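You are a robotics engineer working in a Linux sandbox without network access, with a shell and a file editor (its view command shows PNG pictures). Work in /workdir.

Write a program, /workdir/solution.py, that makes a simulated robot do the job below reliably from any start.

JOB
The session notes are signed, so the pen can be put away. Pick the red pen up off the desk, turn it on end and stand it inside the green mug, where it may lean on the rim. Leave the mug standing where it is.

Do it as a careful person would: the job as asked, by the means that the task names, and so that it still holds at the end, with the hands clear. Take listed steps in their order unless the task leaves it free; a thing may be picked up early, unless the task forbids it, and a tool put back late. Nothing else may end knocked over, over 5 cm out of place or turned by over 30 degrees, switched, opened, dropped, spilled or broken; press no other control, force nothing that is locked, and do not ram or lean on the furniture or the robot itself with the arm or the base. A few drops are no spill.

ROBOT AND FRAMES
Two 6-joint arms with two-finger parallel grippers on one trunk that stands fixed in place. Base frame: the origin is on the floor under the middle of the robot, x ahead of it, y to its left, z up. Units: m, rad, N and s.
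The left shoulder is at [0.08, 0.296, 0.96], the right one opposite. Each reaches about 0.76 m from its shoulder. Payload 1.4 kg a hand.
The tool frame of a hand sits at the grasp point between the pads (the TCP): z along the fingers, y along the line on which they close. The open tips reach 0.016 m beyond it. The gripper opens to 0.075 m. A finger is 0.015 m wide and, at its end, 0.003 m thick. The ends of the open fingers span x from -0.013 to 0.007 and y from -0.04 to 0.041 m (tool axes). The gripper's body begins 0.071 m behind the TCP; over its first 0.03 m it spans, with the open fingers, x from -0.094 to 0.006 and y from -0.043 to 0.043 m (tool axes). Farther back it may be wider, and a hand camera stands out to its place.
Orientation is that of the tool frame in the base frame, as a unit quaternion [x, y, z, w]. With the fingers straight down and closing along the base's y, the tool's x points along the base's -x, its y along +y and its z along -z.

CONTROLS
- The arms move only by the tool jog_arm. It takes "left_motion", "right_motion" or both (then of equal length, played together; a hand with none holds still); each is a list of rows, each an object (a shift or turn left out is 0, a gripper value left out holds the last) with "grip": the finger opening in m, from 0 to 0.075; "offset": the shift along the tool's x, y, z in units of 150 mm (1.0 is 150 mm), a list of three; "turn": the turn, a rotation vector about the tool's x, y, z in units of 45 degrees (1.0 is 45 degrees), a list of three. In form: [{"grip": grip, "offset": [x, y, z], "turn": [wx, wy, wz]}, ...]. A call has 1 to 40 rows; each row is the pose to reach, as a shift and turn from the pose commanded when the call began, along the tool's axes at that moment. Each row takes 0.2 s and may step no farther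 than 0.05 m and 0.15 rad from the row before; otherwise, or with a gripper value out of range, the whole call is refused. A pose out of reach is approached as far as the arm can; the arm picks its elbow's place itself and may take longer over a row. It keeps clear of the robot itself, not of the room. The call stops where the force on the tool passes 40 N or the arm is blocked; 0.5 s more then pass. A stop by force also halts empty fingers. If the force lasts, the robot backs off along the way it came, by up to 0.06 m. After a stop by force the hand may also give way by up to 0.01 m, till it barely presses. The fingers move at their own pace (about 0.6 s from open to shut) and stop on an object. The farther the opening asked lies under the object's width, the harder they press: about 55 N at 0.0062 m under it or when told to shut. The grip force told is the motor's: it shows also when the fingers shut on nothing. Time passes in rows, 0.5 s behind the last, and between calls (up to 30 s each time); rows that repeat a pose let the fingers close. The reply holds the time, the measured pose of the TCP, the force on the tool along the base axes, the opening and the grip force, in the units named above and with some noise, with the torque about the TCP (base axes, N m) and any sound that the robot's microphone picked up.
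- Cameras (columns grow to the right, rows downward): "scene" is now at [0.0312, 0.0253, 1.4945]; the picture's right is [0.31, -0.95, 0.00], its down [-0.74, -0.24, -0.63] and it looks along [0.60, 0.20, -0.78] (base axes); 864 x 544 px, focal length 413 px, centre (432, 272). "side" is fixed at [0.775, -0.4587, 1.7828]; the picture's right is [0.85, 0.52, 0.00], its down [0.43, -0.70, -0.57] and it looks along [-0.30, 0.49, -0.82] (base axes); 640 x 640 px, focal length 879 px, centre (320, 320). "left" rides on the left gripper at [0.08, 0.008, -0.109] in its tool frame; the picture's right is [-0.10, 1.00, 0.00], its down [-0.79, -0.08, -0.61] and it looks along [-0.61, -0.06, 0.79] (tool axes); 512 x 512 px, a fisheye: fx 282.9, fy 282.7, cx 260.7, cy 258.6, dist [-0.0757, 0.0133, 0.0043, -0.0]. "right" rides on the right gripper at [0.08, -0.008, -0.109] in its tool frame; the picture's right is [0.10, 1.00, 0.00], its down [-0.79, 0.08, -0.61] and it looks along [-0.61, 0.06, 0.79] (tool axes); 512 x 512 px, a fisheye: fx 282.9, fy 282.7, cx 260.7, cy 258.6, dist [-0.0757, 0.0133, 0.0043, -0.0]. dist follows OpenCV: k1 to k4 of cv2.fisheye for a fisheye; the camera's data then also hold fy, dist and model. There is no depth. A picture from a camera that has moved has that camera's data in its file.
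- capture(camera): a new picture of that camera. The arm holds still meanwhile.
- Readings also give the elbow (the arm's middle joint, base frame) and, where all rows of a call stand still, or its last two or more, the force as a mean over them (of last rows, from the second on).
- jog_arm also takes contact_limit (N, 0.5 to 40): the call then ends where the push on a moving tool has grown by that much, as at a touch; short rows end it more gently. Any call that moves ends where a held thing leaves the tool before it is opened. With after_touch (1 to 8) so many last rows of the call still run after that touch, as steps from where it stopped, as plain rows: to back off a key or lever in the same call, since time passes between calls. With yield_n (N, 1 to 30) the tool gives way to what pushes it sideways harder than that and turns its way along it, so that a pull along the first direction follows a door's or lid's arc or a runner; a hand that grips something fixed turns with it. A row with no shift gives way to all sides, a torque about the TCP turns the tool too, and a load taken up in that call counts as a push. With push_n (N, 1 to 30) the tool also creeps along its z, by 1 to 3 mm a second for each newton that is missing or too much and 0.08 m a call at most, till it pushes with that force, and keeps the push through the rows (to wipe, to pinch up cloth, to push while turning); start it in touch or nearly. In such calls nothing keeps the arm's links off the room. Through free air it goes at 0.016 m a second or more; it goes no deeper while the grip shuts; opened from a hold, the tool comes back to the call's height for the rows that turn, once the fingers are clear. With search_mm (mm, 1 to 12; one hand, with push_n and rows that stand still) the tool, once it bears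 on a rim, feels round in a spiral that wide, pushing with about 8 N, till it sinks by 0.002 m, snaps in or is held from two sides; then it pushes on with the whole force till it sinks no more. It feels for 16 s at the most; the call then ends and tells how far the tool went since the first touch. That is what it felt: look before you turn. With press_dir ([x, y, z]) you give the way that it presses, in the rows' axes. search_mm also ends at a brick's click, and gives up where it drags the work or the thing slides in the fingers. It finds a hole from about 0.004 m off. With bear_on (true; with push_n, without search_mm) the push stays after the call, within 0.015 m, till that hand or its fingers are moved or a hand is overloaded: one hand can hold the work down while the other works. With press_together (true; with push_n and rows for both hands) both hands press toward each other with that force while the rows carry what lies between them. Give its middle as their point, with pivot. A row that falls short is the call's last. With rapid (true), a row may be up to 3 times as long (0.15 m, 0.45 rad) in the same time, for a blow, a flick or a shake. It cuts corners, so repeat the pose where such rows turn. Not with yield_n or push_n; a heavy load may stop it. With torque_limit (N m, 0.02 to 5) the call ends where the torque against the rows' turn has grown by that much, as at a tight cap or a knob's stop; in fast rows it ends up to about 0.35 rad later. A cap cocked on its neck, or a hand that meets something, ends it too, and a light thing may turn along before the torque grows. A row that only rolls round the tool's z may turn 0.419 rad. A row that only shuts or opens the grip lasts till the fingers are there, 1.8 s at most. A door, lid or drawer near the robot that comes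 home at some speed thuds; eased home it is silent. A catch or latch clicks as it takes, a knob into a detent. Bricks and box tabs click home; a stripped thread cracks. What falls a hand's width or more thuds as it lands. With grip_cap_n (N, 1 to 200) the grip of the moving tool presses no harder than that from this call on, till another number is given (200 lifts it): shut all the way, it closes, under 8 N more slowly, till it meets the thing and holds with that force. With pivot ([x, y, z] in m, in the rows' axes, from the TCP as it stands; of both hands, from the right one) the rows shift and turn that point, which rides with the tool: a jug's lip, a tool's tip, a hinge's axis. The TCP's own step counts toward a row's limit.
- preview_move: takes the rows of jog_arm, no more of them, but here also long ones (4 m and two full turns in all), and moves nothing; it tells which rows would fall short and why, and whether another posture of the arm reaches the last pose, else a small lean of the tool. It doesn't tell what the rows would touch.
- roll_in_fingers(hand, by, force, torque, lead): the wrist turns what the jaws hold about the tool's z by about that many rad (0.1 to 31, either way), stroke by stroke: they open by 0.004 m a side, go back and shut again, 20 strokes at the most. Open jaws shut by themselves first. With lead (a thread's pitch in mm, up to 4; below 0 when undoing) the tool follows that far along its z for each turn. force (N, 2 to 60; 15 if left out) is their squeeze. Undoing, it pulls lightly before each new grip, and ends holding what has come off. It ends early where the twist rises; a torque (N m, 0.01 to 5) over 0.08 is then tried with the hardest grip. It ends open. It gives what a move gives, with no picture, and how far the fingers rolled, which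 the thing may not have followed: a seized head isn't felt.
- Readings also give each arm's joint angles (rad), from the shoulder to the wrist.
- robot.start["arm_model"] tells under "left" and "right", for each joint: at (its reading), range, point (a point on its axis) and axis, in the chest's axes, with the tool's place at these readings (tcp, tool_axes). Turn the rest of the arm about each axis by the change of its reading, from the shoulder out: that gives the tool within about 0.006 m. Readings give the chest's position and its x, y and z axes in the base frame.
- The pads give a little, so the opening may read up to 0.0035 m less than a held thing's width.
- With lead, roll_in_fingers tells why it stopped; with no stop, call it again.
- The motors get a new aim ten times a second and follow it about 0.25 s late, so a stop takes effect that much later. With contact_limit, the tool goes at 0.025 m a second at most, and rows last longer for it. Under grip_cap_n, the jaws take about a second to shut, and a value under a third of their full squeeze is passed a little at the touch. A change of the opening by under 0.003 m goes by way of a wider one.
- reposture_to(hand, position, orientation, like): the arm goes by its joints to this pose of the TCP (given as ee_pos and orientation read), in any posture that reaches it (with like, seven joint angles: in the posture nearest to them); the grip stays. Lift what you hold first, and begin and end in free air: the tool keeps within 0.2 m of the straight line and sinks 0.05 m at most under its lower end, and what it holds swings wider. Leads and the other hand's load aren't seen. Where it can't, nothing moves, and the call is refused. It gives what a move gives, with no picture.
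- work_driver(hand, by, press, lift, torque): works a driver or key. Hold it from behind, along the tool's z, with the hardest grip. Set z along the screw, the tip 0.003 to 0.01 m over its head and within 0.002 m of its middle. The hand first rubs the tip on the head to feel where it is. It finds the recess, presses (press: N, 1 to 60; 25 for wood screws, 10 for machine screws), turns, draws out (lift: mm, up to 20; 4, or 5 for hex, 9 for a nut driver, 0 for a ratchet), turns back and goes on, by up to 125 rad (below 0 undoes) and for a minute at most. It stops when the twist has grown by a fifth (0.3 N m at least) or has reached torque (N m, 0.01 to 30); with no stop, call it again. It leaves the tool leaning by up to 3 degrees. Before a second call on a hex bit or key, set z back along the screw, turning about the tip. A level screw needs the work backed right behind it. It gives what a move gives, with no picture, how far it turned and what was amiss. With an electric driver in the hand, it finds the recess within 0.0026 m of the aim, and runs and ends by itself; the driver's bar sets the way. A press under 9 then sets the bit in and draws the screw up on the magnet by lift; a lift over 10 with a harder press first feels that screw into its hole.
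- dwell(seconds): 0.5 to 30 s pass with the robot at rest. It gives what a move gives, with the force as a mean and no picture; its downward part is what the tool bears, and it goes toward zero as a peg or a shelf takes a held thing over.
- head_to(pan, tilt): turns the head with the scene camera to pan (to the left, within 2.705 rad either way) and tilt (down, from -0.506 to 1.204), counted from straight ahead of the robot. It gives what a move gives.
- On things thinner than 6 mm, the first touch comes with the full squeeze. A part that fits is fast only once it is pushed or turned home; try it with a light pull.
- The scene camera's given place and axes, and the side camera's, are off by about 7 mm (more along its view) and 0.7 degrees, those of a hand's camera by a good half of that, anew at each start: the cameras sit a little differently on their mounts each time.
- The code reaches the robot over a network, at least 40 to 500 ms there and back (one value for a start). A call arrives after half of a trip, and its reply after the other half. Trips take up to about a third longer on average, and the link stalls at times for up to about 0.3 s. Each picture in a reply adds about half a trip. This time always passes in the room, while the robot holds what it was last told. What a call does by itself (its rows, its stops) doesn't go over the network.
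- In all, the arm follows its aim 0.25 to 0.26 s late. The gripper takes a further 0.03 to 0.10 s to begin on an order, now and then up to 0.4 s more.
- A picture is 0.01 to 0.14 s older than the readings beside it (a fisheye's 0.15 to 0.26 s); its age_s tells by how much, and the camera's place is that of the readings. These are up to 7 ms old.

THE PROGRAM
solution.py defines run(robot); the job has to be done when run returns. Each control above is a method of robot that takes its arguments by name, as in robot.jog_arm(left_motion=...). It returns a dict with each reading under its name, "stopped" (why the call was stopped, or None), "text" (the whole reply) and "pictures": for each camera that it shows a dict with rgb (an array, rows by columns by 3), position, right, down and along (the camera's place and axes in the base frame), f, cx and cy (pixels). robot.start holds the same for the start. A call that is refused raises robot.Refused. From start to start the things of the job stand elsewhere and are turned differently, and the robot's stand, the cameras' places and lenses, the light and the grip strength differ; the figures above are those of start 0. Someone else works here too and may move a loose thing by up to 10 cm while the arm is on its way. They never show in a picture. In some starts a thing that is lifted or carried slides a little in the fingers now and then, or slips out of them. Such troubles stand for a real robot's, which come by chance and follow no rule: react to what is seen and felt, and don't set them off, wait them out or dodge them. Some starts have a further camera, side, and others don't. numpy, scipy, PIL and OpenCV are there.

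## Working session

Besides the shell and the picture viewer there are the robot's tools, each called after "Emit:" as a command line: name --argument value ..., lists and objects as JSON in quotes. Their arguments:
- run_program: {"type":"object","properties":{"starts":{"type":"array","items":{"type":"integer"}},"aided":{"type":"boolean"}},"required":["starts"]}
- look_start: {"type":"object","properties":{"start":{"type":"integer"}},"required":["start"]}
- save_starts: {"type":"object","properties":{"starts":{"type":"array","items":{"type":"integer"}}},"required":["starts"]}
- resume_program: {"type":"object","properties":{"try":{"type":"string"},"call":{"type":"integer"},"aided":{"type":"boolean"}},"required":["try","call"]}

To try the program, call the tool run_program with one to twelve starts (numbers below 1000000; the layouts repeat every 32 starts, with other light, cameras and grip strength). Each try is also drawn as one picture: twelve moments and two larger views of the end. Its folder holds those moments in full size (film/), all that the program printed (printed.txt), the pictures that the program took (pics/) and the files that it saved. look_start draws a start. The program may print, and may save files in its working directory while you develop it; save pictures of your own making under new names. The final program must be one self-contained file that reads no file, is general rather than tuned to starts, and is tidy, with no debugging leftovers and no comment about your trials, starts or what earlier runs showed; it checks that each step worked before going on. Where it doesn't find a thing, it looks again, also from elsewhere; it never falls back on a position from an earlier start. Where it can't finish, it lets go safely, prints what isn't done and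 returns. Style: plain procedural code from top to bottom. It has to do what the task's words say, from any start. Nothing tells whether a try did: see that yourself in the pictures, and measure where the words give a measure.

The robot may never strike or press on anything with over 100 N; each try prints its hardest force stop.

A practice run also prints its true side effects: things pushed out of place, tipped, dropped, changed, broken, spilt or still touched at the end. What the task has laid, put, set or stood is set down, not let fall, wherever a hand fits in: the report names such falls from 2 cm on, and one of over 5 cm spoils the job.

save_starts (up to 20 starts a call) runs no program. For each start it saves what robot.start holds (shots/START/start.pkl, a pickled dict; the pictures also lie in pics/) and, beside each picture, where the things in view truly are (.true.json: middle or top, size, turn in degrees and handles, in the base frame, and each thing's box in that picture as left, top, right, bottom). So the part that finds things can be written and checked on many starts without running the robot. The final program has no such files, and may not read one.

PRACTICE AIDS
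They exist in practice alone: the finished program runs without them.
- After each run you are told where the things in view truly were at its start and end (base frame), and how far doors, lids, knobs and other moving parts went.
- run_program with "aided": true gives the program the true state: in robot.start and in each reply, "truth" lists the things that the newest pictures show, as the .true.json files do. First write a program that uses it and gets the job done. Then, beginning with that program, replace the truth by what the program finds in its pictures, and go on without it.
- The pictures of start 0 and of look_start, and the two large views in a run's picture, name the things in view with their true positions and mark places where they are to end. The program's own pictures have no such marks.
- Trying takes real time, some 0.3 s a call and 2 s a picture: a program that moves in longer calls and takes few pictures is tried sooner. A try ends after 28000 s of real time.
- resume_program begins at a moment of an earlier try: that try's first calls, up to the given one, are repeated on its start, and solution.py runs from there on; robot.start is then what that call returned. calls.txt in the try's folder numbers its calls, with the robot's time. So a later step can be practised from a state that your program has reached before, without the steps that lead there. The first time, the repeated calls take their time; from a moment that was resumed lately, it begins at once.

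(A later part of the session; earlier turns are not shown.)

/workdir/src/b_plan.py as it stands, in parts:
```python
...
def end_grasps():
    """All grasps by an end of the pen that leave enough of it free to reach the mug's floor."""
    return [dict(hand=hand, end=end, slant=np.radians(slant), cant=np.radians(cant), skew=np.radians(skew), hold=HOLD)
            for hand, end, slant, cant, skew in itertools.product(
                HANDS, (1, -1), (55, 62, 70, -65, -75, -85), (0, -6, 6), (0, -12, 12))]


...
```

```bash
cd /workdir && cat src/c_move.py src/z_aided.py
```

```text
# ---------------------------------------------------------------- moving

def tool_pose(job, hand):
    now = job["now"]
    return np.array(now[hand + "_ee_pos"]), Rotation.from_quat(now[hand + "_orientation"]).as_matrix()


def rows_through(start, poses, pace):
    """Rows of jog_arm through the poses, no farther than pace apart, counted from the commanded pose start."""
    poses = [start] + list(poses)
    steps = [max(np.linalg.norm(b[0] - a[0]) / pace, np.linalg.norm(turn_between(a[1], b[1])) / 0.11) + 1e-6
             for a, b in zip(poses, poses[1:])]
    marks = np.concatenate([[0], np.cumsum(steps)])
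    count = int(np.ceil(marks[-1]))
    at = np.arange(1, count + 1) / count * marks[-1] * (1 - 1e-9)
    places = np.stack([np.interp(at, marks, column) for column in np.array([p for p, _ in poses]).T], -1)
    return list(zip(places, Slerp(marks, Rotation.from_matrix([axes for _, axes in poses]))(at).as_matrix()))


def jog(job, hand, poses, pace=0.03, grip=None, **options):
    """Command the tool through the poses. Returns whether it went on to the last without a stop."""
    rows = rows_through(job["aim"][hand], poses, pace)
    for first in range(0, len(rows), 39):
        part = rows[first:first + 39]
        place, axes = job["aim"][hand]
        motion = [dict(offset=(axes.T @ (p - place) / 0.15).tolist(),
                       turn=(turn_between(axes, a) / (np.pi / 4)).tolist()) for p, a in part + part[-1:]]
        if grip is not None:
            motion[0]["grip"] = grip
        job["now"] = job["robot"].jog_arm(**{hand + "_motion": motion}, **options)
        read = tool_pose(job, hand)
        astray = np.linalg.norm(read[0] - part[-1][0]) > 0.035
        if job["now"]["stopped"] or astray or "push_n" in options:
            turned = np.linalg.norm(turn_between(axes, part[-1][1])) > 0.02
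            job["aim"][hand] = (read[0], read[1] if turned else axes)
            return not (job["now"]["stopped"] or astray)
        job["aim"][hand] = part[-1]
    return True


def shift(job, hand, by, **options):
    place, axes = job["aim"][hand]
    return jog(job, hand, [(place + by, axes)], **options)


def settle(job, hand, goal, within):
    """Move the command on by what the soft joints leave missing, till the tool reads near the goal."""
    for _ in range(4):
        place, axes = tool_pose(job, hand)
        missing, twist = goal[0] - place, turn_between(axes, goal[1])
        if np.linalg.norm(missing) < within and np.linalg.norm(twist) < 0.035:
            break
        aim = job["aim"][hand]
        if not jog(job, hand, [(aim[0] + missing, aim[1] @ Rotation.from_rotvec(twist).as_matrix())], pace=0.015):
            return False
    return np.linalg.norm(goal[0] - tool_pose(job, hand)[0]) < 0.015


def travel(job, hand, goal, mug, load=np.zeros((0, 3)), within=0.006, grip=None):
    """Take the tool through free air to the goal. Returns whether it got there."""
    path = plan_path(hand, job["aim"][hand], goal, mug, load)
    return jog(job, hand, path[1:], grip=grip) and settle(job, hand, goal, within)


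def approach(job, hand, goal, within=0.003, pace=0.015, **options):
    """Take the tool straight to a goal close by. Returns whether it got there."""
    place, axes = tool_pose(job, hand)
    aim = job["aim"][hand]
    step = (aim[0] + goal[0] - place, aim[1] @ axes.T @ goal[1])
    return jog(job, hand, [step], pace=pace, **options) and settle(job, hand, goal, within)


def set_grip(job, hand, opening):
    job["now"] = job["robot"].jog_arm(**{hand + "_motion": [dict(grip=opening)]}, grip_cap_n=SQUEEZE)
    return job["now"][hand + "_grip_width"]


def holds_pen(job, hand):
    return 0.005 < job["now"][hand + "_grip_width"] < 0.015


def press(job, hand, way, force, seconds):
    """Let the tool creep along way till it pushes with the force."""
    axes = job["aim"][hand][1]
    job["now"] = job["robot"].jog_arm(**{hand + "_motion": [dict(offset=[0, 0, 0])] * round(seconds / 0.2)},
                                      push_n=force, press_dir=(axes.T @ way).tolist())
    job["aim"][hand] = (tool_pose(job, hand)[0], axes)


def park(job, hand, mug):
    """Raise the hand and take it to its side, out of the head camera's view of the desk."""
    place = job["aim"][hand][0]
    if place[2] < MUG_RIM + 0.03:
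        shift(job, hand, (MUG_RIM + 0.03 - place[2]) * UP)
    if np.linalg.norm(place - PARK[hand]) > 0.05:
        jog(job, hand, plan_path(hand, job["aim"][hand], (PARK[hand], FINGERS_DOWN), mug, np.zeros((0, 3)))[1:])


import pickle
np.set_printoptions(precision=4,suppress=True,linewidth=200)
def snap(job,cam,tag):
    r=job['robot'].capture(camera=cam);job['n']=job.get('n',0)+1
    T={t['name']:t for t in r.get('truth',[]) if 'centre' in t and t['name'] in('pen','mug','sticky notes')}
    for t in r.get('truth',[]):
        if t['name']=='mug' and 'top' in t and 'mug' not in T:
            T['mug']=dict(centre=list(np.array(t['top'])+0.019*heading(np.radians(t['yaw']))),yaw=t['yaw'])
    pickle.dump(dict(pic=r['pictures'][cam],truth=T,state={k:v for k,v in job['now'].items() if k not in('truth','text')},tag=tag,cam=cam,grasp=job.get('grasp')),open('c%02d_%s_%s.pkl'%(job['n'],cam,tag),'wb'))
    return T
def short(T):
    t=T.get('pen');return t and (t['centre'],t['yaw'],t['tilt'],t['foot_top_z'])
def tpen(T): return dict(place=np.array(T['pen']['centre']),way=heading(np.radians(T['pen']['yaw'])))
def tmug(T):
    a=np.radians(T['mug']['yaw']);c=np.array(T['mug']['centre'])-0.019*heading(a);c[2]=DESK
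    return dict(place=c,handles=a+np.radians([-20,0,20]))
def log(job,h,tag,goal=None):
    p,R=tool_pose(job,h);n=job['now']
    print(tag,'err',None if goal is None else ((p-goal)*1000).round(1),'aim',((job['aim'][h][0]-p)*1000).round(0),'F',n[h+'_contact_force'],'w',n[h+'_grip_width'],n['stopped'] and n['stopped'][:70])
def run(robot):
    import sys
    sys.stdout=open('log.txt','w',buffering=1)
    job=dict(robot=robot,now=robot.start)
    job['aim']={h:tool_pose(job,h) for h in HANDS}
    mug=dict(place=np.array([2.,0,DESK]),handles=[])
    for h in HANDS: park(job,h,mug)
    job['now']=robot.head_to(pan=0.0,tilt=0.95)
    for attempt in range(3):
        T=snap(job,'scene','survey');pen=tpen(T);mug=tmug(T)
        g=plan_grasp(pen,mug);h=g['hand'];job['grasp']=g
        print({k:(round(np.degrees(v)) if k in('slant','cant','skew') else v) for k,v in g.items()})
        P,R=grasp_pose(pen,g)
        travel(job,h,(P+LOOK_HEIGHT*UP,R),mug,grip=OPENING);log(job,h,'look',P+LOOK_HEIGHT*UP)
        T=snap(job,h,'look')
        if 'pen' in T and np.linalg.norm(tpen(T)['place']-pen['place'])>0.005:
            print('PEN MOVED',pen,tpen(T));park(job,h,mug);continue
        approach(job,h,(P+0.06*UP,R));log(job,h,'mid',P+.06*UP);snap(job,h,'mid')
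        approach(job,h,(P+0.025*UP,R));log(job,h,'low',P+.025*UP);snap(job,h,'low')
        for k in range(9):
            shift(job,h,-0.005*UP,pace=0.005);log(job,h,'step',P)
        snap(job,h,'touch')
        set_grip(job,h,0.017);log(job,h,'half',P)
        set_grip(job,h,0.0);log(job,h,'shut',P)
        shift(job,h,(LIFT+0.005)*UP,pace=0.01);log(job,h,'lift',P+LIFT*UP)
        T=snap(job,h,'lift');print(short(T))
        if not holds_pen(job,h):
            print('MISSED');set_grip(job,h,OPENING);park(job,h,mug);continue
        w=np.array([-np.sin(g['slant']),0,np.cos(g['slant'])]);load=PINCH+np.linspace(-.03,PEN_HALF+g['hold']+.01,8)[:,None]*w
        if 'lay_at' in g:
            P,R=grasp_pose(g['lay_at'],dict(g,skew=0.0))
            travel(job,h,(P+0.03*UP,R),mug,load);log(job,h,'over lay',P)
            shift(job,h,-0.035*UP,pace=0.004,contact_limit=5);log(job,h,'contact',P)
            press(job,h,-UP,3,0.8);log(job,h,'press',P)
            set_grip(job,h,OPENING);park(job,h,mug);continue
        L=PEN_HALF+HOLD
        R,free,_=best_insertion(h,mug,g['slant'],L);over,down=insertion_places(mug,R,g['slant'],L)
        print('lean',np.degrees(np.arccos(-(R@w)[2])),free)
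        back=unit((R[:,2]-(R[:,2]@(R@w))*(R@w))*[1,1,0])
        travel(job,h,(over-0.06*back,R),mug,load);log(job,h,'pre',over-0.06*back)
        T=snap(job,h,'pre')
        if 'mug' in T and np.linalg.norm(tmug(T)['place']-mug['place'])>0.005:
            print('MUG MOVED',mug,tmug(T));mug=tmug(T)
            R,free,_=best_insertion(h,mug,g['slant'],L);over,down=insertion_places(mug,R,g['slant'],L)
        travel(job,h,(over,R),mug,load,within=0.003);log(job,h,'over',over)
        T=snap(job,h,'over');snap(job,'scene','over')
        p,Rm=tool_pose(job,h);print('pen pred',p+Rm@(PINCH+HOLD*w),Rm@w,short(T))
        if not holds_pen(job,h):
            print('LOST');set_grip(job,h,OPENING);park(job,h,mug);continue
        mid=over+0.45*(down-over)
        approach(job,h,(mid,R));log(job,h,'in',mid);snap(job,h,'in')
        approach(job,h,(down+0.018*UP,R));log(job,h,'deep',down);snap(job,h,'deep')
        for k in range(9):
            shift(job,h,-0.005*UP,pace=0.005);log(job,h,'step',down)
            print('    ',[(t['centre'],t['tilt'],t['foot_top_z'][0]) for t in job['now']['truth'] if t['name']=='pen'])
        T=snap(job,h,'floor');print(short(T))
        set_grip(job,h,OPENING);log(job,h,'open',down);T=snap(job,h,'open');print(short(T))
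        shift(job,h,0.07*UP,pace=0.012);snap(job,h,'after')
        park(job,h,mug);T=snap(job,'scene','end');print(short(T))
        break
```

```bash
cd /workdir && cat src/d_see.py; cat t_plan.py t_see.py kin.py mont.py
```

```text
# ---------------------------------------------------------------- seeing

def camera_axes(picture):
    return np.array([picture["right"], picture["down"], picture["along"]])


def pixels_of(picture, points):
    """Where points of the base frame show in a picture."""
    seen = (points - picture["position"]) @ camera_axes(picture).T
    if "dist" in picture:
        off_axis = np.hypot(seen[..., 0], seen[..., 1]) + 1e-9
        angle = np.minimum(np.arctan2(off_axis, seen[..., 2]), 1.5)
        scale = angle * np.polyval([*picture["dist"][::-1], 1], angle ** 2) / off_axis
    else:
        scale = 1 / np.maximum(seen[..., 2], 1e-3)
    return seen[..., :2] * scale[..., None] * [picture["f"], picture.get("fy", picture["f"])] + [picture["cx"],
                                                                                                  picture["cy"]]


def rays_of(picture, pixels):
    """The directions, in the base frame, in which pixels look."""
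    flat = (pixels - [picture["cx"], picture["cy"]]) / [picture["f"], picture.get("fy", picture["f"])]
    radius = np.linalg.norm(flat, axis=-1, keepdims=True) + 1e-9
    angle = np.arctan(radius)
    if "dist" in picture:
        for _ in range(10):
            angle = radius / np.polyval([*picture["dist"][::-1], 1], angle ** 2)
    return np.concatenate([flat / radius * np.sin(angle), np.cos(angle)], -1) @ camera_axes(picture)


def in_picture(picture, pixels):
    """Whether pixels lie in the picture, and within a fisheye's circle."""
    height, width = picture["rgb"].shape[:2]
    inside = ((pixels >= 1) & (pixels <= [width - 2, height - 2])).all(-1)
    if "dist" in picture:
        inside &= np.linalg.norm(pixels - [picture["cx"], picture["cy"]], axis=-1) < 1.02 * picture["f"]
    return inside


def sample(picture, layer, points):
    """A layer of the picture, read off where a grid of points shows."""
    pixels = pixels_of(picture, points).astype(np.float32)
    return cv2.remap(layer, pixels[..., 0], pixels[..., 1], cv2.INTER_LINEAR)


def with_colours(picture):
    """The picture with layers that tell from 0 to 1 how red, how green and how pale each pixel is."""
    r, g, b = cv2.split(cv2.GaussianBlur(picture["rgb"].astype(np.float32), (0, 0), 0.7))
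    low, high = np.minimum(np.minimum(r, g), b), np.maximum(np.maximum(r, g), b)
    redness = (r - np.maximum(g, b) - 1.2 * np.maximum(g - b - 0.12 * r, 0)) / (r + 20)
    greenness = (g - np.maximum(r, b)) / (g + 12)
    paleness = np.minimum((high - 45) / 50, (low / (high + 1) - 0.4) / 0.15)
    return dict(picture, redness=redness, bright=(r + g + b) / 3, red=np.clip((redness - 0.15) / 0.2, 0, 1),
                green=np.clip((greenness - 0.1) / 0.2, 0, 1), pale=np.clip(paleness, 0, 1))


def in_work_area(points):
    (x_low, x_high), (y_low, y_high) = WORK_AREA
    return (points[..., 0] > x_low) & (points[..., 0] < x_high) & (points[..., 1] > y_low) & (points[..., 1] < y_high)


def desk_grid(step, height):
    (x_low, x_high), (y_low, y_high) = WORK_AREA
    x, y = np.meshgrid(np.arange(x_low, x_high, step), np.arange(y_low, y_high, step), indexing="ij")
    return np.stack([x, y, np.full_like(x, height)], -1)


def toward_point(picture, middle, way, length):
    """Evidence that the pen's point lies along way from the barrel's middle; below 0 if it lies the other way.
    The barrel's band is nearer to the point, and the dark grip goes on from that end."""
    share = np.linspace(-1, 1, 201)
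    grid = (middle + share[:, None, None] * length * way
            + np.linspace(-0.012, 0.012, 25)[:, None] * np.cross(UP, way))
    redness = sample(picture, picture["redness"], grid)[:, 9:16].mean(1)
    bright = np.log(sample(picture, picture["bright"], grid) + 10)
    band = (BAND - np.mean(BARREL)) / BARREL_LENGTH
    evidence = []
    for sign in (1, -1):
        off_band = abs(sign * share - band)
        dip = np.median(redness[(off_band > 0.06) & (off_band < 0.13)]) - redness[off_band < 0.04].min()
        grip = bright[(sign * share > 0.6) & (sign * share < 0.85)].mean(0)
        darker = min(grip[:3].mean(), grip[-3:].mean()) - np.sort(grip[7:18])[:5].mean()
        evidence.append(dip / 0.1 + np.clip(darker / 0.3, 0, 1))
    return evidence[0] - evidence[1]


def find_pen(picture, shortest=0.065):
    """The pen lying on the desk, from its red barrel, or None. sure tells how clearly its point was told from its
    other end, whole whether all of the barrel shows."""
    step = 0.001
    grid = desk_grid(step, DESK + PEN_RADIUS)
    red = sample(picture, picture["red"], grid)
    blobs = cv2.morphologyEx((red > 0.5).astype(np.uint8), cv2.MORPH_CLOSE, np.ones((11, 11), np.uint8))
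    count, labels, stats, _ = cv2.connectedComponentsWithStats(blobs)
    best, pen = 0.0, None
    for label in range(1, count):
        if not 150 < stats[label, cv2.CC_STAT_AREA] < 3000:
            continue
        points, weights = grid[labels == label], red[labels == label]
        centre = np.average(points, axis=0, weights=weights)
        spread, ways = np.linalg.eigh(np.cov((points - centre)[:, :2].T, aweights=weights))
        way = np.array([*ways[:, 1], 0.0])
        first, last = np.percentile((points - centre) @ way, [1, 99])
        length, width = (last - first) / 0.98, np.sqrt(12 * spread[0])
        sight = unit(centre - picture["position"])
        drawn_out = PEN_RADIUS * abs(sight @ way / sight[2])
        thickness = width * abs(sight[2]) / np.hypot(sight[2], sight @ np.cross(UP, way))
        if not (shortest < length - drawn_out < 0.105 and 0.004 < thickness < 0.017):
            continue
        merit = weights.mean() * np.exp(-((length - drawn_out - BARREL_LENGTH) / 0.03) ** 2)
        if merit > best:
            middle = centre + (first + last) / 2 * way
            evidence = toward_point(picture, middle, way, length - drawn_out)
            way = way if evidence >= 0 else -way
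            best, pen = merit, dict(place=middle - np.mean(BARREL) * way, way=way, sure=abs(evidence),
                                    whole=length - drawn_out > 0.073, length=length - drawn_out, thickness=thickness)
    return pen


def mug_shares(origin, rays, foot, soft):
    """How far each ray meets the outer wall, and the mouth, of a mug that stands at foot."""
    start = origin - foot
    down = np.minimum(rays[:, 2], -1e-3)
    to_rim, to_foot = (MUG_RIM - DESK - start[2]) / down, -start[2] / down
    nearest = np.clip(-(rays[:, :2] @ start[:2]) / ((rays[:, :2] ** 2).sum(1) + 1e-9), to_rim, to_foot)
    body = expit((MUG_RADIUS - np.linalg.norm(start[:2] + nearest[:, None] * rays[:, :2], axis=1)) / soft)
    mouth = expit((MUG_RADIUS - np.linalg.norm(start[:2] + to_rim[:, None] * rays[:, :2], axis=1)) / soft)
    return np.maximum(body - mouth, 0), mouth


def fit_mug(picture, guess, height_free):
    """The mug's foot near guess that best explains the green wall and the pale mouth, with the share of the wall and
    of the mouth that shows as it should and the area of each in the picture."""
    origin = picture["position"]
    ring = 1.7 * MUG_RADIUS * heading(np.radians(np.arange(0, 360, 15)))
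    corners = pixels_of(picture, guess + np.vstack([ring - 0.015 * UP, ring + 0.115 * UP]))
    low = np.maximum(corners.min(0), 0).astype(int)
    high = np.minimum(corners.max(0), picture["rgb"].shape[1::-1]).astype(int)
    if (high - low < 8).any():
        return guess, (0, 0), (0, 0)
    stride = max(1, int(np.sqrt(np.prod(high - low) / 7000)))
    pixels = np.stack(np.meshgrid(*[np.arange(a, b, stride) for a, b in zip(low, high)]), -1).reshape(-1, 2)
    pixels = pixels[in_picture(picture, pixels)]
    green, pale, red = (picture[layer][pixels[:, 1], pixels[:, 0]] for layer in ("green", "pale", "red"))
    rays, counted = rays_of(picture, pixels), 1 - red
    pale = pale * (1 - green)
    per_metre = picture["f"] / np.linalg.norm(guess + 0.07 * UP - origin)

    def misfit(mm, soft):
        wall, mouth = mug_shares(origin, rays, guess + mm / 1000, soft)
        score = (counted * (wall * (green - 0.5) + 0.6 * mouth * (pale - 0.5 - green))).sum()
        return -score * (stride / per_metre / MUG_RADIUS) ** 2 + (0.0003 if height_free else 1.0) * mm[2] ** 2

    mm = np.zeros(3)
    for soft, reach in ((0.003, 8.0), (0.0007, 3.0)):
        simplex = mm + np.vstack([np.zeros(3), np.diag([reach, reach, reach if height_free else 0.1])])
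        mm = minimize(misfit, mm, args=(soft,), method="Nelder-Mead",
                      options=dict(initial_simplex=simplex, xatol=0.2, fatol=1e-3, maxfev=200)).x
    foot = guess + mm / 1000
    wall, mouth = (share * counted for share in mug_shares(origin, rays, foot, 0.0007))
    shows = (wall @ green / (wall.sum() + 1), mouth @ pale / (mouth.sum() + 1))
    return foot, shows, tuple(share.sum() * (stride / per_metre) ** 2 for share in (wall, mouth))


def possible_handles(picture, foot):
    """The directions in which the mug's handle may stand: where it would show green, be hidden or be out of view."""
    angles = np.radians(np.arange(0, 360, 15))
    arc = np.radians(np.linspace(-65, 65, 9))
    points = (foot + heading(angles)[:, None] * (MUG_RADIUS + 0.032 * np.cos(arc))[:, None]
              + (0.052 + 0.029 * np.sin(arc))[:, None] * UP)
    reach = 2 * int(0.004 * picture["f"] / np.linalg.norm(foot - picture["position"])) + 3
    green = sample(picture, cv2.dilate(picture["green"], np.ones((reach, reach), np.uint8)), points)
    covered = sum(mug_shares(picture["position"], unit(points - picture["position"]).reshape(-1, 3), foot, 0.001))
    covered = np.maximum(covered.reshape(green.shape), ~in_picture(picture, pixels_of(picture, points)))
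    shows = (green * (1 - covered)).sum(1)
    fits = np.maximum(green, covered).mean(1) > 0.85
    if (shows * fits).max() > 3:
        fits &= shows > 0.6 * (shows * fits).max()
    return angles[fits] if fits.any() else angles


def find_mug(picture, height_free=False):
    """The mug, wherever in the work area it shows, or None."""
    feet = desk_grid(0.008, DESK).reshape(-1, 3)
    facing = np.arctan2(*(picture["position"] - feet)[:, 1::-1].T)
    wall = (feet[:, None, None] + 0.9 * MUG_RADIUS * heading(facing[:, None] + np.radians([-70, -35, 0, 35, 70]))[:, :, None]
            + np.outer([0.02, 0.05, 0.08], UP)).reshape(len(feet), -1, 3)
    beside = (feet[:, None, None] + 1.35 * MUG_RADIUS * heading(facing[:, None] + np.radians([-90, 90]))[:, :, None]
              + np.outer([0.02, 0.05, 0.08], UP)).reshape(len(feet), -1, 3)
    mouth = feet[:, None] + (MUG_RIM - DESK) * UP + 0.65 * MUG_RADIUS * heading(np.radians(np.arange(0, 360, 45)))
    green_wall = sample(picture, picture["green"], wall).mean(1)
    pale_mouth = sample(picture, picture["pale"] * (1 - picture["green"]), mouth).mean(1)
    score = green_wall * (1 + pale_mouth - sample(picture, picture["green"], beside).mean(1))
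    if score.max() < 0.25:
        return None
    foot, shows, areas = fit_mug(picture, feet[score.argmax()], height_free)
    if shows[0] < 0.75 or areas[0] < 0.001 or (shows[1] < 0.5 and areas[1] > 0.0005):
        return None
    return dict(place=foot, handles=possible_handles(picture, foot), shows=shows, areas=areas)


import time,sys
exec(open('src/a_head.py').read()+open('src/b_plan.py').read())
from kin import truth
np.set_printoptions(precision=2,suppress=True,linewidth=200)
for i in map(int,sys.argv[1:]):
    p,yaw,m,a=truth(i)
    pen=dict(place=p,way=heading(yaw));mug=dict(place=np.array([*m,DESK]),handles=a+np.radians([-20,0,20]))
    t0=time.time();g=plan_grasp(pen,mug);t1=time.time()-t0
    s='%2d %.1fs '%(i,t1)
    for _ in range(3):
        if g is None: break
        h=g['hand']
        s+='%s end %2d slant %3.0f cant %3.0f skew %3.0f hold %.3f free %.2f '%(h[0],g['end'],np.degrees(g['slant']),np.degrees(g['cant']),np.degrees(g['skew']),g['hold'],grasp_leeway(pen,mug,g))
        if 'lay_at' not in g: break
        s+='RELAY shift %s turn %.0f -> '%((g['lay_at']['place']-pen['place'])[:2],np.degrees(np.arccos(np.clip(g['lay_at']['way']@pen['way'],-1,1))))
        pen=g['lay_at'];g=plan_grasp(pen,mug)
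    if g is None: print(s,'NONE',p,yaw,m,a);continue
    R,free,mer=best_insertion(h,mug,g['slant'],PEN_HALF+HOLD)
    w=np.array([-np.sin(g['slant']),0,np.cos(g['slant'])])
    over,down=insertion_places(mug,R,g['slant'],PEN_HALF+HOLD)
    P,Rg=grasp_pose(pen,g)
    load=PINCH+np.linspace(-.03,.125,8)[:,None]*w
    path=plan_path(h,(P+.06*UP,Rg),(over,R),mug,load)
    pl=np.array([a for a,b in path]);ax=np.array([b for a,b in path])
    pts=to_base(pl,ax,np.vstack([hand_outline(),load]))
    print(s,'| lean %2.0f free %.2f'%(np.degrees(np.arccos(-(R@w)[2])),free),joints_for(h,over,R)[0][3:],'path free %.2f gap %.3f low %.3f xmin %.2f'%(leeway(h,pl,ax).min(),gap_to_mug(pts,mug).min(),pts[...,2].min()-DESK,to_base(pl,ax,load)[...,0].min()))
import time,sys,pickle,json
exec(open('src/a_head.py').read()+open('src/d_see.py').read())
from kin import truth
np.set_printoptions(precision=2,suppress=True,linewidth=200)
cam=sys.argv[1]
for i in range(32):
    p,yaw,m,a=truth(i)
    pic=with_colours(pickle.load(open(f'shots/{i}/start.pkl','rb'))['pictures'][cam])
    t0=time.time();pen=find_pen(pic);mug=find_mug(pic);t1=time.time()-t0
    s='%2d '%i
    if pen:
        ok=pen['way']@heading(yaw);w=pen['way']*np.sign(ok)
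        e=(pen['place']+np.mean(BARREL)*(pen['way']-w)-p)*1000
        s+='pen %4.0f %4.0f yaw %4.1f %s sure %.1f len %.0f th %4.1f'%(e[0],e[1],np.degrees(np.cross(heading(yaw),w)[2]),'ok ' if ok>0 else 'BAD',pen['sure'],pen['length']*1000,pen['thickness']*1000)
    else: s+='%-50s'%'no pen'
    if mug:
        e=(mug['place'][:2]-m)*1000;d=np.degrees((mug['handles']-a+np.pi)%(2*np.pi)-np.pi)
        s+=' | mug %4.0f %4.0f shows %.2f %.2f handles %d off %.0f'%(*e,*mug['shows'],len(d),abs(d).min())
    print(s)
print(t1)
import pickle,json,glob,numpy as np
from scipy.spatial.transform import Rotation as Rot
def truth(i):
    th={}
    for f in glob.glob(f'shots/{i}/pics/*.true.json'):
        for t in json.load(open(f))['things']:
            th[t['name']+('_top' if 'top' in t else '')]=t
    m=th['mug'];a=np.radians(m['yaw'])
    mug=np.array(m['centre'][:2])-0.019*np.array([np.cos(a),np.sin(a)])
    return np.array(th['pen']['centre']),np.radians(th['pen']['yaw']),mug,a
def fk(model,q):
    R=np.eye(3);t=np.zeros(3);pts=[]
    for k in range(7):
        ax=np.array(model['axis'][k]);p=np.array(model['point'][k])
        pts.append(R@p+t)
        if not ax.any(): continue
        Rk=Rot.from_rotvec(ax/np.linalg.norm(ax)*(q[k]-model['at'][k])).as_matrix()
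        t=t+R@(p-Rk@p);R=R@Rk
    return R@np.array(model['tcp'])+t,R@np.array(model['tool_axes']).T,np.array(pts)
if __name__=='__main__':
    np.set_printoptions(precision=4,suppress=True)
    for i in (0,5):
      s=pickle.load(open(f'shots/{i}/start.pkl','rb'))
      for h in('left','right'):
        m=s['arm_model'][h]
        for q in ([0,0,0,np.pi/2,0,np.pi/2,0],[0,0,0,np.pi/2,np.pi/2,np.pi/2,0],[0,0,0,np.pi/2,np.pi/2,np.pi/2+.3,0],[0,0,0,np.pi/2,np.pi/2,np.pi/2,0.3]):
            p,R,pts=fk(m,q);print(h,np.array(q),p,R.T.ravel());
            if q[4]==0:print(pts)
      break
import sys,glob,pickle,cv2,numpy as np
# usage: mont.py cols size files...
cols=int(sys.argv[1]);size=int(sys.argv[2]);ims=[]
for f in sys.argv[3:]:
    if f.endswith('.pkl'):
        d=pickle.load(open(f,'rb'));im=np.ascontiguousarray(d['pic']['rgb'][...,::-1])
    else: im=cv2.imread(f)
    if im.shape[1]==864: im=im[80:400,272:592]
    im=cv2.resize(im,(size,size),interpolation=cv2.INTER_AREA if im.shape[0]>size else cv2.INTER_CUBIC)
    cv2.putText(im,f.replace('runs/','').replace('start','s').replace('.pkl',''),(3,14),0,0.42,(0,255,255),1);ims.append(im)
while len(ims)%cols: ims.append(ims[0]*0)
cv2.imwrite('pics/a.png',np.vstack([np.hstack(ims[i:i+cols]) for i in range(0,len(ims),cols)]))
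```

```bash
cd /workdir && ls runs runs/006_start0 && python mont.py 4 400 $(ls runs/006_start0/c*.pkl | head -16) && cat runs/006_start0/log.txt
```

```text
runs:
003_start0
004_start0
005_start0
005_start1
006_start0
006_start1

runs/006_start0:
c01_scene_survey.pkl
c02_left_look.pkl
c03_left_mid.pkl
c04_left_low.pkl
c05_left_touch.pkl
c06_left_lift.pkl
c07_left_pre.pkl
c08_left_over.pkl
c09_scene_over.pkl
c10_scene_survey.pkl
c11_left_look.pkl
c12_left_mid.pkl
c13_left_low.pkl
c14_left_touch.pkl
c15_left_lift.pkl
c16_left_pre.pkl
c17_left_over.pkl
c18_scene_over.pkl
c19_left_in.pkl
c20_left_deep.pkl
c21_left_floor.pkl
c22_left_open.pkl
c23_left_after.pkl
c24_scene_end.pkl
calls.txt
film
film.png
log.txt
pics
printed.txt
solution.py
{'hand': 'left', 'end': -1, 'slant': -65, 'cant': 0, 'skew': 0, 'hold': 0.043}
look err [-1.4  1.7  1.8] aim [ 1. -2. -2.] F [-6.3, -0.4, 0.3] w 0.034 None
mid err [ 0.4  0.2 -0.2] aim [-2. -2. -6.] F [-0.4, 0.8, 0.5] w 0.034 None
low err [0.  0.  0.4] aim [-2. -2. -6.] F [-0.4, 0.7, 1.1] w 0.034 None
step err [ 0.1 -0.2 19.8] aim [-2. -2. -6.] F [-0.5, 0.5, 2.1] w 0.034 None
step err [ 0.4 -0.2 14.6] aim [-3. -2. -5.] F [-0.7, 0.3, 1.6] w 0.034 None
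step err [ 0.9 -0.4 10. ] aim [-3. -2. -6.] F [-1.0, 0.6, 2.0] w 0.034 None
step err [0.4 0.2 5.1] aim [-3. -3. -6.] F [2.0, 0.8, 2.3] w 0.034 None
step err [ 0.3 -0.3  3.6] aim [-3. -2. -9.] F [-1.6, 0.6, 3.9] w 0.034 None
step err [ 0.3 -0.4  3.3] aim [ -3.  -2. -14.] F [-3.4, 0.2, 5.1] w 0.034 None
step err [ 0.4 -0.5  3.1] aim [ -3.  -2. -19.] F [-3.4, 0.9, 6.6] w 0.0338 None
step err [ 0.4 -0.4  2.7] aim [ -3.  -2. -24.] F [-5.6, 1.9, 8.8] w 0.0338 None
step err [ 0.6 -0.2  2.4] aim [ -3.  -2. -28.] F [-7.7, 2.1, 10.4] w 0.0338 None
half err [6.  1.  1.8] aim [ -8.  -3. -28.] F [-3.5, 3.9, 9.9] w 0.0169 None
shut err [9.3 1.1 2.1] aim [-12.  -3. -28.] F [-4.0, 2.7, 8.5] w 0.0082 None
lift err [ -2.4  -1.8 -25.6] aim [ 0. -1.  5.] F [3.5, 1.3, -0.8] w 0.0082 None
([0.557, 0.169, 0.783], 108.0, 59, [0.773, 0.793])
lean 0.0 0.3338748719344268
pre err [ -49.8   45.7 -132.9] aim [0. 0. 0.] F [-0.6, -0.3, 0.2] w 0.0 stopped in row 11 (left hand): the held thing left the tool; the comma
over err [ 0.5  0.7 -1.7] aim [-3. -3. 15.] F [10.9, -1.0, 1.7] w 0.0 None
pen pred [0.6604 0.0947 0.9492] [-0.0011  0.0006 -1.    ] ([0.594, 0.165, 0.764], 84.0, 54, [0.756, 0.772])
LOST
{'hand': 'left', 'end': -1, 'slant': -65, 'cant': -6, 'skew': 12, 'hold': 0.043}
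look err [ 0.4  3.  -0.8] aim [-0. -3.  1.] F [-1.7, -0.9, -0.8] w 0.034 None
mid err [-1.2 -0.1 -1.9] aim [ 1. -3. -1.] F [-4.2, 0.2, 1.1] w 0.034 None
low err [1.8 0.1 1.9] aim [-1. -3. -3.] F [-1.1, 0.3, 2.1] w 0.034 None
step err [ 1.6 -0.2 21.1] aim [-1. -3. -2.] F [-2.4, -0.2, 1.1] w 0.034 None
step err [ 2.3  0.  17. ] aim [-2. -3. -3.] F [0.1, 0.2, 1.7] w 0.034 None
step err [ 2.  -0.3 12.9] aim [-1. -3. -4.] F [0.6, 0.0, 1.3] w 0.034 None
step err [ 2.2 -0.4  7.2] aim [-2. -3. -3.] F [-4.5, -0.1, 2.8] w 0.034 None
step err [ 2.2 -0.4  6.3] aim [-2. -3. -7.] F [0.4, 0.3, 2.8] w 0.034 None
step err [ 2.2 -0.4  6. ] aim [ -2.  -3. -12.] F [-2.4, 0.5, 4.7] w 0.034 None
step err [ 2.2 -0.2  5.4] aim [ -2.  -3. -17.] F [-3.7, 1.2, 6.2] w 0.034 None
step err [ 2.1 -0.1  5. ] aim [ -1.  -3. -21.] F [-5.9, 2.1, 7.4] w 0.034 None
step err [2.1 0.1 4.5] aim [ -1.  -3. -26.] F [-5.4, 1.1, 8.3] w 0.034 None
half err [ 0.7 -0.3  3.8] aim [ -0.  -3. -25.] F [2.1, 3.8, 7.8] w 0.0188 None
shut err [ 3.9 -1.3  3.4] aim [ -3.  -2. -25.] F [-3.0, 2.7, 6.2] w 0.0078 None
lift err [ -5.5  -2.6 -32.1] aim [ 6. -1. 16.] F [4.4, 1.4, -3.3] w 0.0078 None
([0.597, 0.162, 0.774], 95.0, 56, [0.764, 0.784])
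lean 0.0 0.3338748719344268
pre err [0.6 0.  1.5] aim [-3. -3. 13.] F [2.4, 0.6, -0.7] w 0.0078 None
over err [ 0.5 -0.4 -4.6] aim [-4. -2. 16.] F [3.3, 0.5, -0.9] w 0.0078 None
pen pred [0.6602 0.0936 0.9463] [-0.0065  0.002  -1.    ] ([0.665, 0.093, 0.935], 104.0, 90, [0.864, 1.006])
in err [-0.6  0.2 -0.2] aim [ 0. -1. -0.] F [-6.4, 1.2, 0.5] w 0.0078 None
deep err [ 0.9 -0.6 19.9] aim [-1. -0. -2.] F [-0.5, 0.0, 1.6] w 0.0078 None
step err [ 1.2 -0.2 15.6] aim [-1. -1. -3.] F [0.1, -0.3, 2.0] w 0.0078 None
     [([0.666, 0.092, 0.843], 91, 0.772)]
step err [ 0.9 -0.2 10.4] aim [-1. -1. -3.] F [0.0, 0.8, 1.6] w 0.0078 None
     [([0.666, 0.092, 0.838], 91, 0.767)]
step err [ 2.5 -0.3 10.2] aim [-2. -1. -7.] F [-2.1, 1.1, 2.1] w 0.0078 None
     [([0.668, 0.092, 0.838], 91, 0.767)]
step err [ 4.2 -1.1  9.7] aim [ -4.   0. -12.] F [-0.9, 1.3, 4.5] w 0.0078 None
     [([0.671, 0.091, 0.838], 92, 0.767)]
step err [ 5.  -1.5  9.1] aim [ -5.   1. -16.] F [-4.4, 0.7, 3.9] w 0.0078 None
     [([0.672, 0.09, 0.838], 92, 0.767)]
step err [ 6.1 -1.9  9.1] aim [ -6.   1. -21.] F [-2.5, 0.3, 5.3] w 0.0078 None
     [([0.673, 0.089, 0.838], 93, 0.767)]
step err [ 7.5 -3.3  8.4] aim [ -7.   2. -26.] F [0.0, 0.6, 4.3] w 0.008 None
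     [([0.675, 0.089, 0.838], 93, 0.767)]
step err [ 8.8 -4.2  8.4] aim [ -9.   3. -31.] F [-2.9, 1.2, 7.0] w 0.008 None
     [([0.676, 0.088, 0.838], 93, 0.767)]
step err [10.4 -5.3  7.6] aim [0. 0. 0.] F [-1.5, 0.9, 6.0] w 0.008 None
     [([0.677, 0.086, 0.838], 93, 0.767)]
([0.677, 0.086, 0.838], 168.0, 93, [0.767, 0.909])
open err [  6.1  -2.9 -12.4] aim [ 4. -2. 20.] F [-1.1, -0.5, 1.9] w 0.0338 None
([0.651, 0.105, 0.829], 147.0, 112, [0.764, 0.895])
([0.651, 0.105, 0.829], 147.0, 113, [0.764, 0.894])
```

View /workdir/pics/a.png

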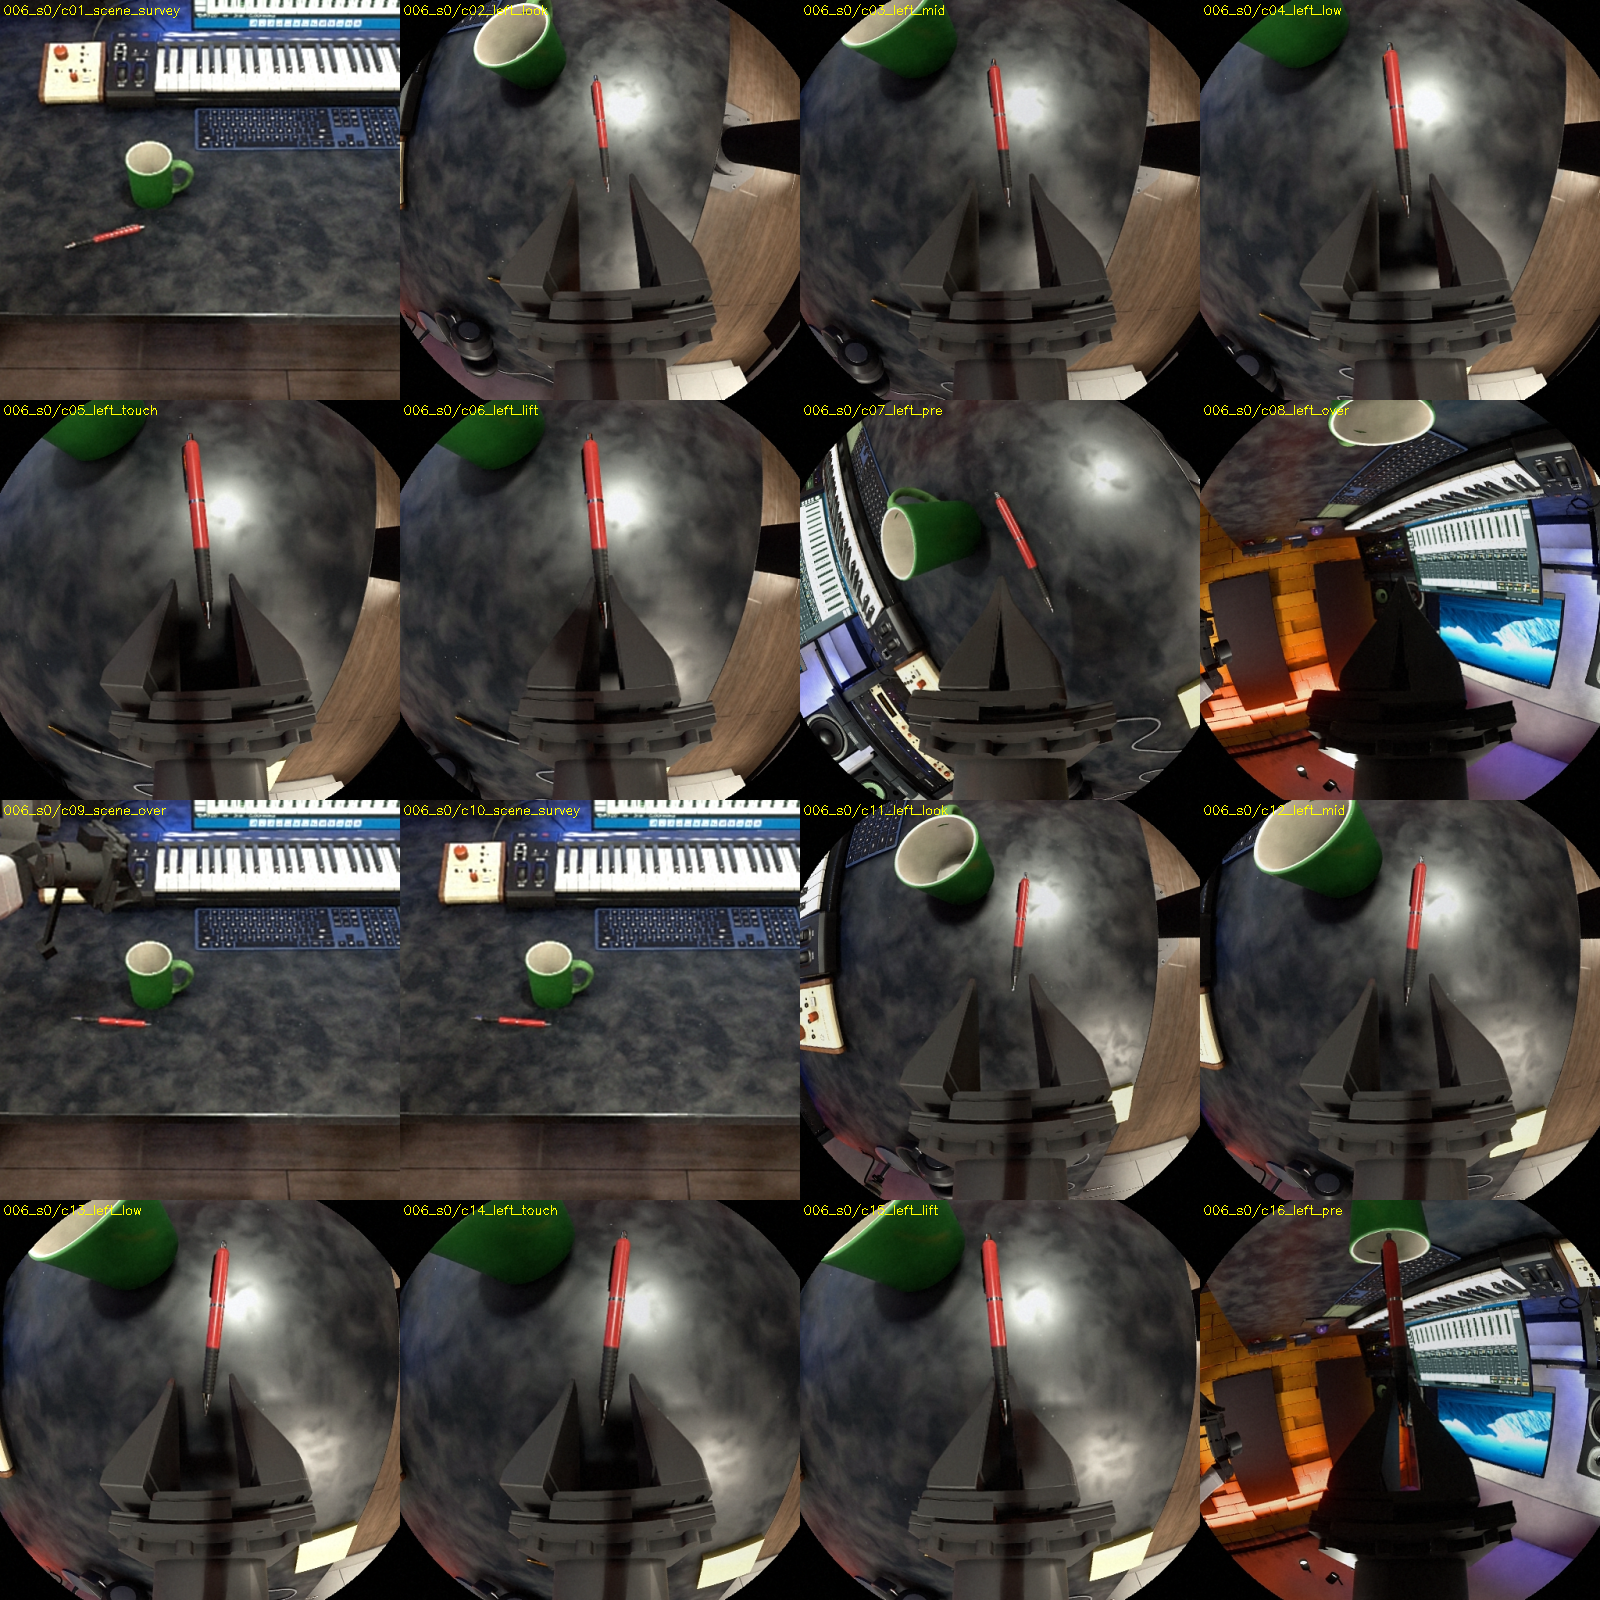

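```bash
cd /workdir && python mont.py 4 450 $(ls runs/006_start0/c*.pkl | tail -8) && cat runs/006_start0/printed.txt | tail -20; sed -i 's/(55, 62, 70, -65, -75, -85), (0, -6, 6), (0, -12, 12)/(-55, -62, -70), (0, -6, 6), (0, -12, 12)/' src/b_plan.py && timeout 550 python t_plan.py $(seq 0 31)
```

```text
 0 0.2s l end -1 slant -55 cant   0 skew   0 hold 0.043 free 0.20  | lean  0 free 0.27 [ 0.47 -0.02  0.01] path free 0.09 gap 0.014 low 0.053 xmin 0.54
 1 0.2s r end -1 slant -70 cant   6 skew   0 hold 0.043 free 0.15  | lean  0 free 0.29 [ 0.29 -1.    0.61] path free 0.35 gap 0.014 low 0.054 xmin 0.49
 2 0.2s l end  1 slant -70 cant   0 skew   0 hold 0.043 free 0.37  | lean  0 free 0.28 [ 0.08  0.05 -0.02] path free 0.08 gap 0.014 low 0.056 xmin 0.46
 3 0.2s l end  1 slant -62 cant   0 skew   0 hold 0.043 free 0.31  | lean  0 free 0.36 [ 0.25 -0.29  0.16] path free 0.17 gap 0.014 low 0.054 xmin 0.47
 4 0.2s r end  1 slant -55 cant   0 skew   0 hold 0.043 free 0.31  | lean  0 free 0.43 [ 0.81 -0.81  0.84] path free 0.17 gap 0.014 low 0.053 xmin 0.35
 5 2.9s l end  1 slant  77 cant   0 skew   0 hold 0.000 free 0.63 RELAY shift [0. 0.] turn 45 -> l end  1 slant -70 cant   0 skew   0 hold 0.043 free 0.34  | lean  8 free 0.29 [-0.15  0.23 -0.05] path free 0.25 gap 0.014 low 0.056 xmin 0.45
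 6 0.2s l end  1 slant -55 cant   0 skew -12 hold 0.043 free 0.18  | lean  0 free 0.43 [ 0.53 -0.55  0.45] path free 0.15 gap 0.014 low 0.053 xmin 0.43
 7 2.9s l end  1 slant  77 cant   0 skew   0 hold 0.000 free 0.30 RELAY shift [0. 0.] turn 30 -> l end  1 slant -62 cant   0 skew   0 hold 0.043 free 0.40  | lean  8 free 0.26 [0.09 0.01 0.01] path free 0.10 gap 0.014 low 0.054 xmin 0.49
 8 2.8s l end  1 slant  77 cant   0 skew   0 hold 0.000 free 0.37 RELAY shift [0. 0.] turn 60 -> l end  1 slant -62 cant   0 skew   0 hold 0.043 free 0.38  | lean  0 free 0.36 [ 0.29 -0.42  0.24] path free 0.17 gap 0.014 low 0.054 xmin 0.46
 9 0.2s l end -1 slant -70 cant   0 skew   0 hold 0.043 free 0.44  | lean  8 free 0.25 [-0.08 -0.11 -0.08] path free 0.32 gap 0.014 low 0.056 xmin 0.42
10 0.2s l end  1 slant -55 cant   0 skew   0 hold 0.043 free 0.53  | lean  0 free 0.43 [ 0.42 -0.32  0.24] path free 0.29 gap 0.014 low 0.053 xmin 0.36
11 0.2s l end -1 slant -70 cant  -6 skew   0 hold 0.043 free 0.38  | lean  8 free 0.29 [-0.14 -0.4   0.09] path free 0.09 gap 0.014 low 0.054 xmin 0.43
12 0.2s l end  1 slant -70 cant   0 skew  12 hold 0.043 free 0.33  | lean  0 free 0.29 [ 0.44 -1.05  0.69] path free 0.30 gap 0.014 low 0.056 xmin 0.48
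13 0.2s l end -1 slant -70 cant   0 skew   0 hold 0.043 free 0.40  | lean 15 free 0.13 [-0.23  0.04  0.04] path free 0.15 gap 0.014 low 0.056 xmin 0.47
14 0.2s l end -1 slant -70 cant   0 skew   0 hold 0.043 free 0.24  | lean  0 free 0.29 [ 0.05 -0.32  0.12] path free 0.06 gap 0.014 low 0.056 xmin 0.46
15 0.2s l end -1 slant -55 cant   0 skew   0 hold 0.043 free 0.45  | lean  0 free 0.37 [ 0.41 -0.04  0.03] path free 0.06 gap 0.014 low 0.053 xmin 0.44
16 2.7s l end -1 slant  77 cant   0 skew   0 hold 0.000 free 0.45 RELAY shift [0. 0.] turn 60 -> l end -1 slant -55 cant   0 skew   0 hold 0.043 free 0.51  | lean  0 free 0.43 [ 0.54 -0.57  0.46] path free 0.19 gap 0.014 low 0.053 xmin 0.44
17 0.2s r end  1 slant -55 cant   0 skew -12 hold 0.043 free 0.15  | lean  0 free 0.27 [ 0.46  0.02 -0.01] path free 0.08 gap 0.014 low 0.053 xmin 0.43
18 2.6s l end  1 slant  77 cant   0 skew   0 hold 0.040 free 0.24 RELAY shift [0.   0.04] turn 30 -> l end  1 slant -55 cant   0 skew   0 hold 0.043 free 0.20  | lean  0 free 0.30 [ 0.45  0.04 -0.03] path free 0.11 gap 0.014 low 0.053 xmin 0.50
19 0.2s r end  1 slant -70 cant   6 skew -12 hold 0.043 free 0.24  | lean  0 free 0.21 [ 0.12 -0.01  0.  ] path free 0.01 gap 0.014 low 0.054 xmin 0.42
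20 0.2s l end  1 slant -70 cant   0 skew  12 hold 0.043 free 0.28  | lean  8 free 0.29 [-0.13 -0.02 -0.03] path free 0.25 gap 0.014 low 0.056 xmin 0.40
21 0.2s l end  1 slant -70 cant   0 skew   0 hold 0.043 free 0.31  | lean  0 free 0.29 [ 0.05 -0.25  0.09] path free 0.11 gap 0.014 low 0.056 xmin 0.43
22 3.4s r end  1 slant  77 cant   0 skew   0 hold 0.000 free 0.59 RELAY shift [0. 0.] turn 30 -> r end  1 slant -55 cant   0 skew   0 hold 0.043 free 0.41  | lean  0 free 0.43 [ 0.41 -0.25  0.18] path free 0.27 gap 0.014 low 0.053 xmin 0.45
23 3.3s l end  1 slant  77 cant   0 skew   0 hold 0.000 free 0.38 RELAY shift [0. 0.] turn 30 -> l end  1 slant -62 cant   0 skew   0 hold 0.043 free 0.48  | lean 15 free 0.19 [-0.04  0.24 -0.13] path free 0.07 gap 0.014 low 0.054 xmin 0.49
24 2.5s l end  1 slant  51 cant  12 skew -30 hold 0.000 free 0.17 RELAY shift [-0.05  0.05] turn 15 -> l end  1 slant -62 cant   0 skew   0 hold 0.043 free 0.21  | lean  0 free 0.33 [ 0.26 -0.05  0.02] path free 0.04 gap 0.014 low 0.054 xmin 0.51
25 3.1s l end  1 slant  77 cant   6 skew   0 hold 0.000 free 0.28 RELAY shift [0. 0.] turn 30 -> r end  1 slant -55 cant   0 skew   0 hold 0.043 free 0.32  | lean  0 free 0.43 [ 0.89 -0.9   1.09] path free 0.22 gap 0.014 low 0.053 xmin 0.42
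26 3.5s r end  1 slant  65 cant   0 skew   0 hold 0.040 free 0.54 RELAY shift [-0.02 -0.02] turn 60 -> r end  1 slant -62 cant   0 skew   0 hold 0.043 free 0.27  | lean  0 free 0.36 [ 0.31 -0.48  0.28] path free 0.15 gap 0.014 low 0.054 xmin 0.48
27 0.2s r end  1 slant -55 cant   0 skew   0 hold 0.043 free 0.25  | lean  0 free 0.43 [ 0.82 -0.84  0.89] path free 0.32 gap 0.014 low 0.053 xmin 0.38
28 0.2s l end  1 slant -70 cant   0 skew  12 hold 0.043 free 0.22  | lean  8 free 0.25 [-0.11  0.05  0.01] path free 0.21 gap 0.014 low 0.056 xmin 0.46
29 0.2s l end -1 slant -62 cant   0 skew  12 hold 0.043 free 0.27  | lean 15 free 0.21 [-0.06 -0.15 -0.04] path free 0.02 gap 0.014 low 0.054 xmin 0.48
30 3.0s l end  1 slant  65 cant   0 skew   0 hold 0.000 free 0.39 RELAY shift [0. 0.] turn 45 -> l end  1 slant -70 cant   0 skew   0 hold 0.043 free 0.33  | lean  0 free 0.29 [ 0.13 -0.55  0.23] path free 0.09 gap 0.014 low 0.056 xmin 0.50
31 2.6s l end  1 slant  51 cant   0 skew   0 hold 0.000 free 0.33 RELAY shift [-0.05  0.05] turn 60 -> l end  1 slant -70 cant   0 skew   0 hold 0.043 free 0.24  | lean  0 free 0.29 [ 0.06 -0.17  0.06] path free 0.13 gap 0.014 low 0.056 xmin 0.50
```

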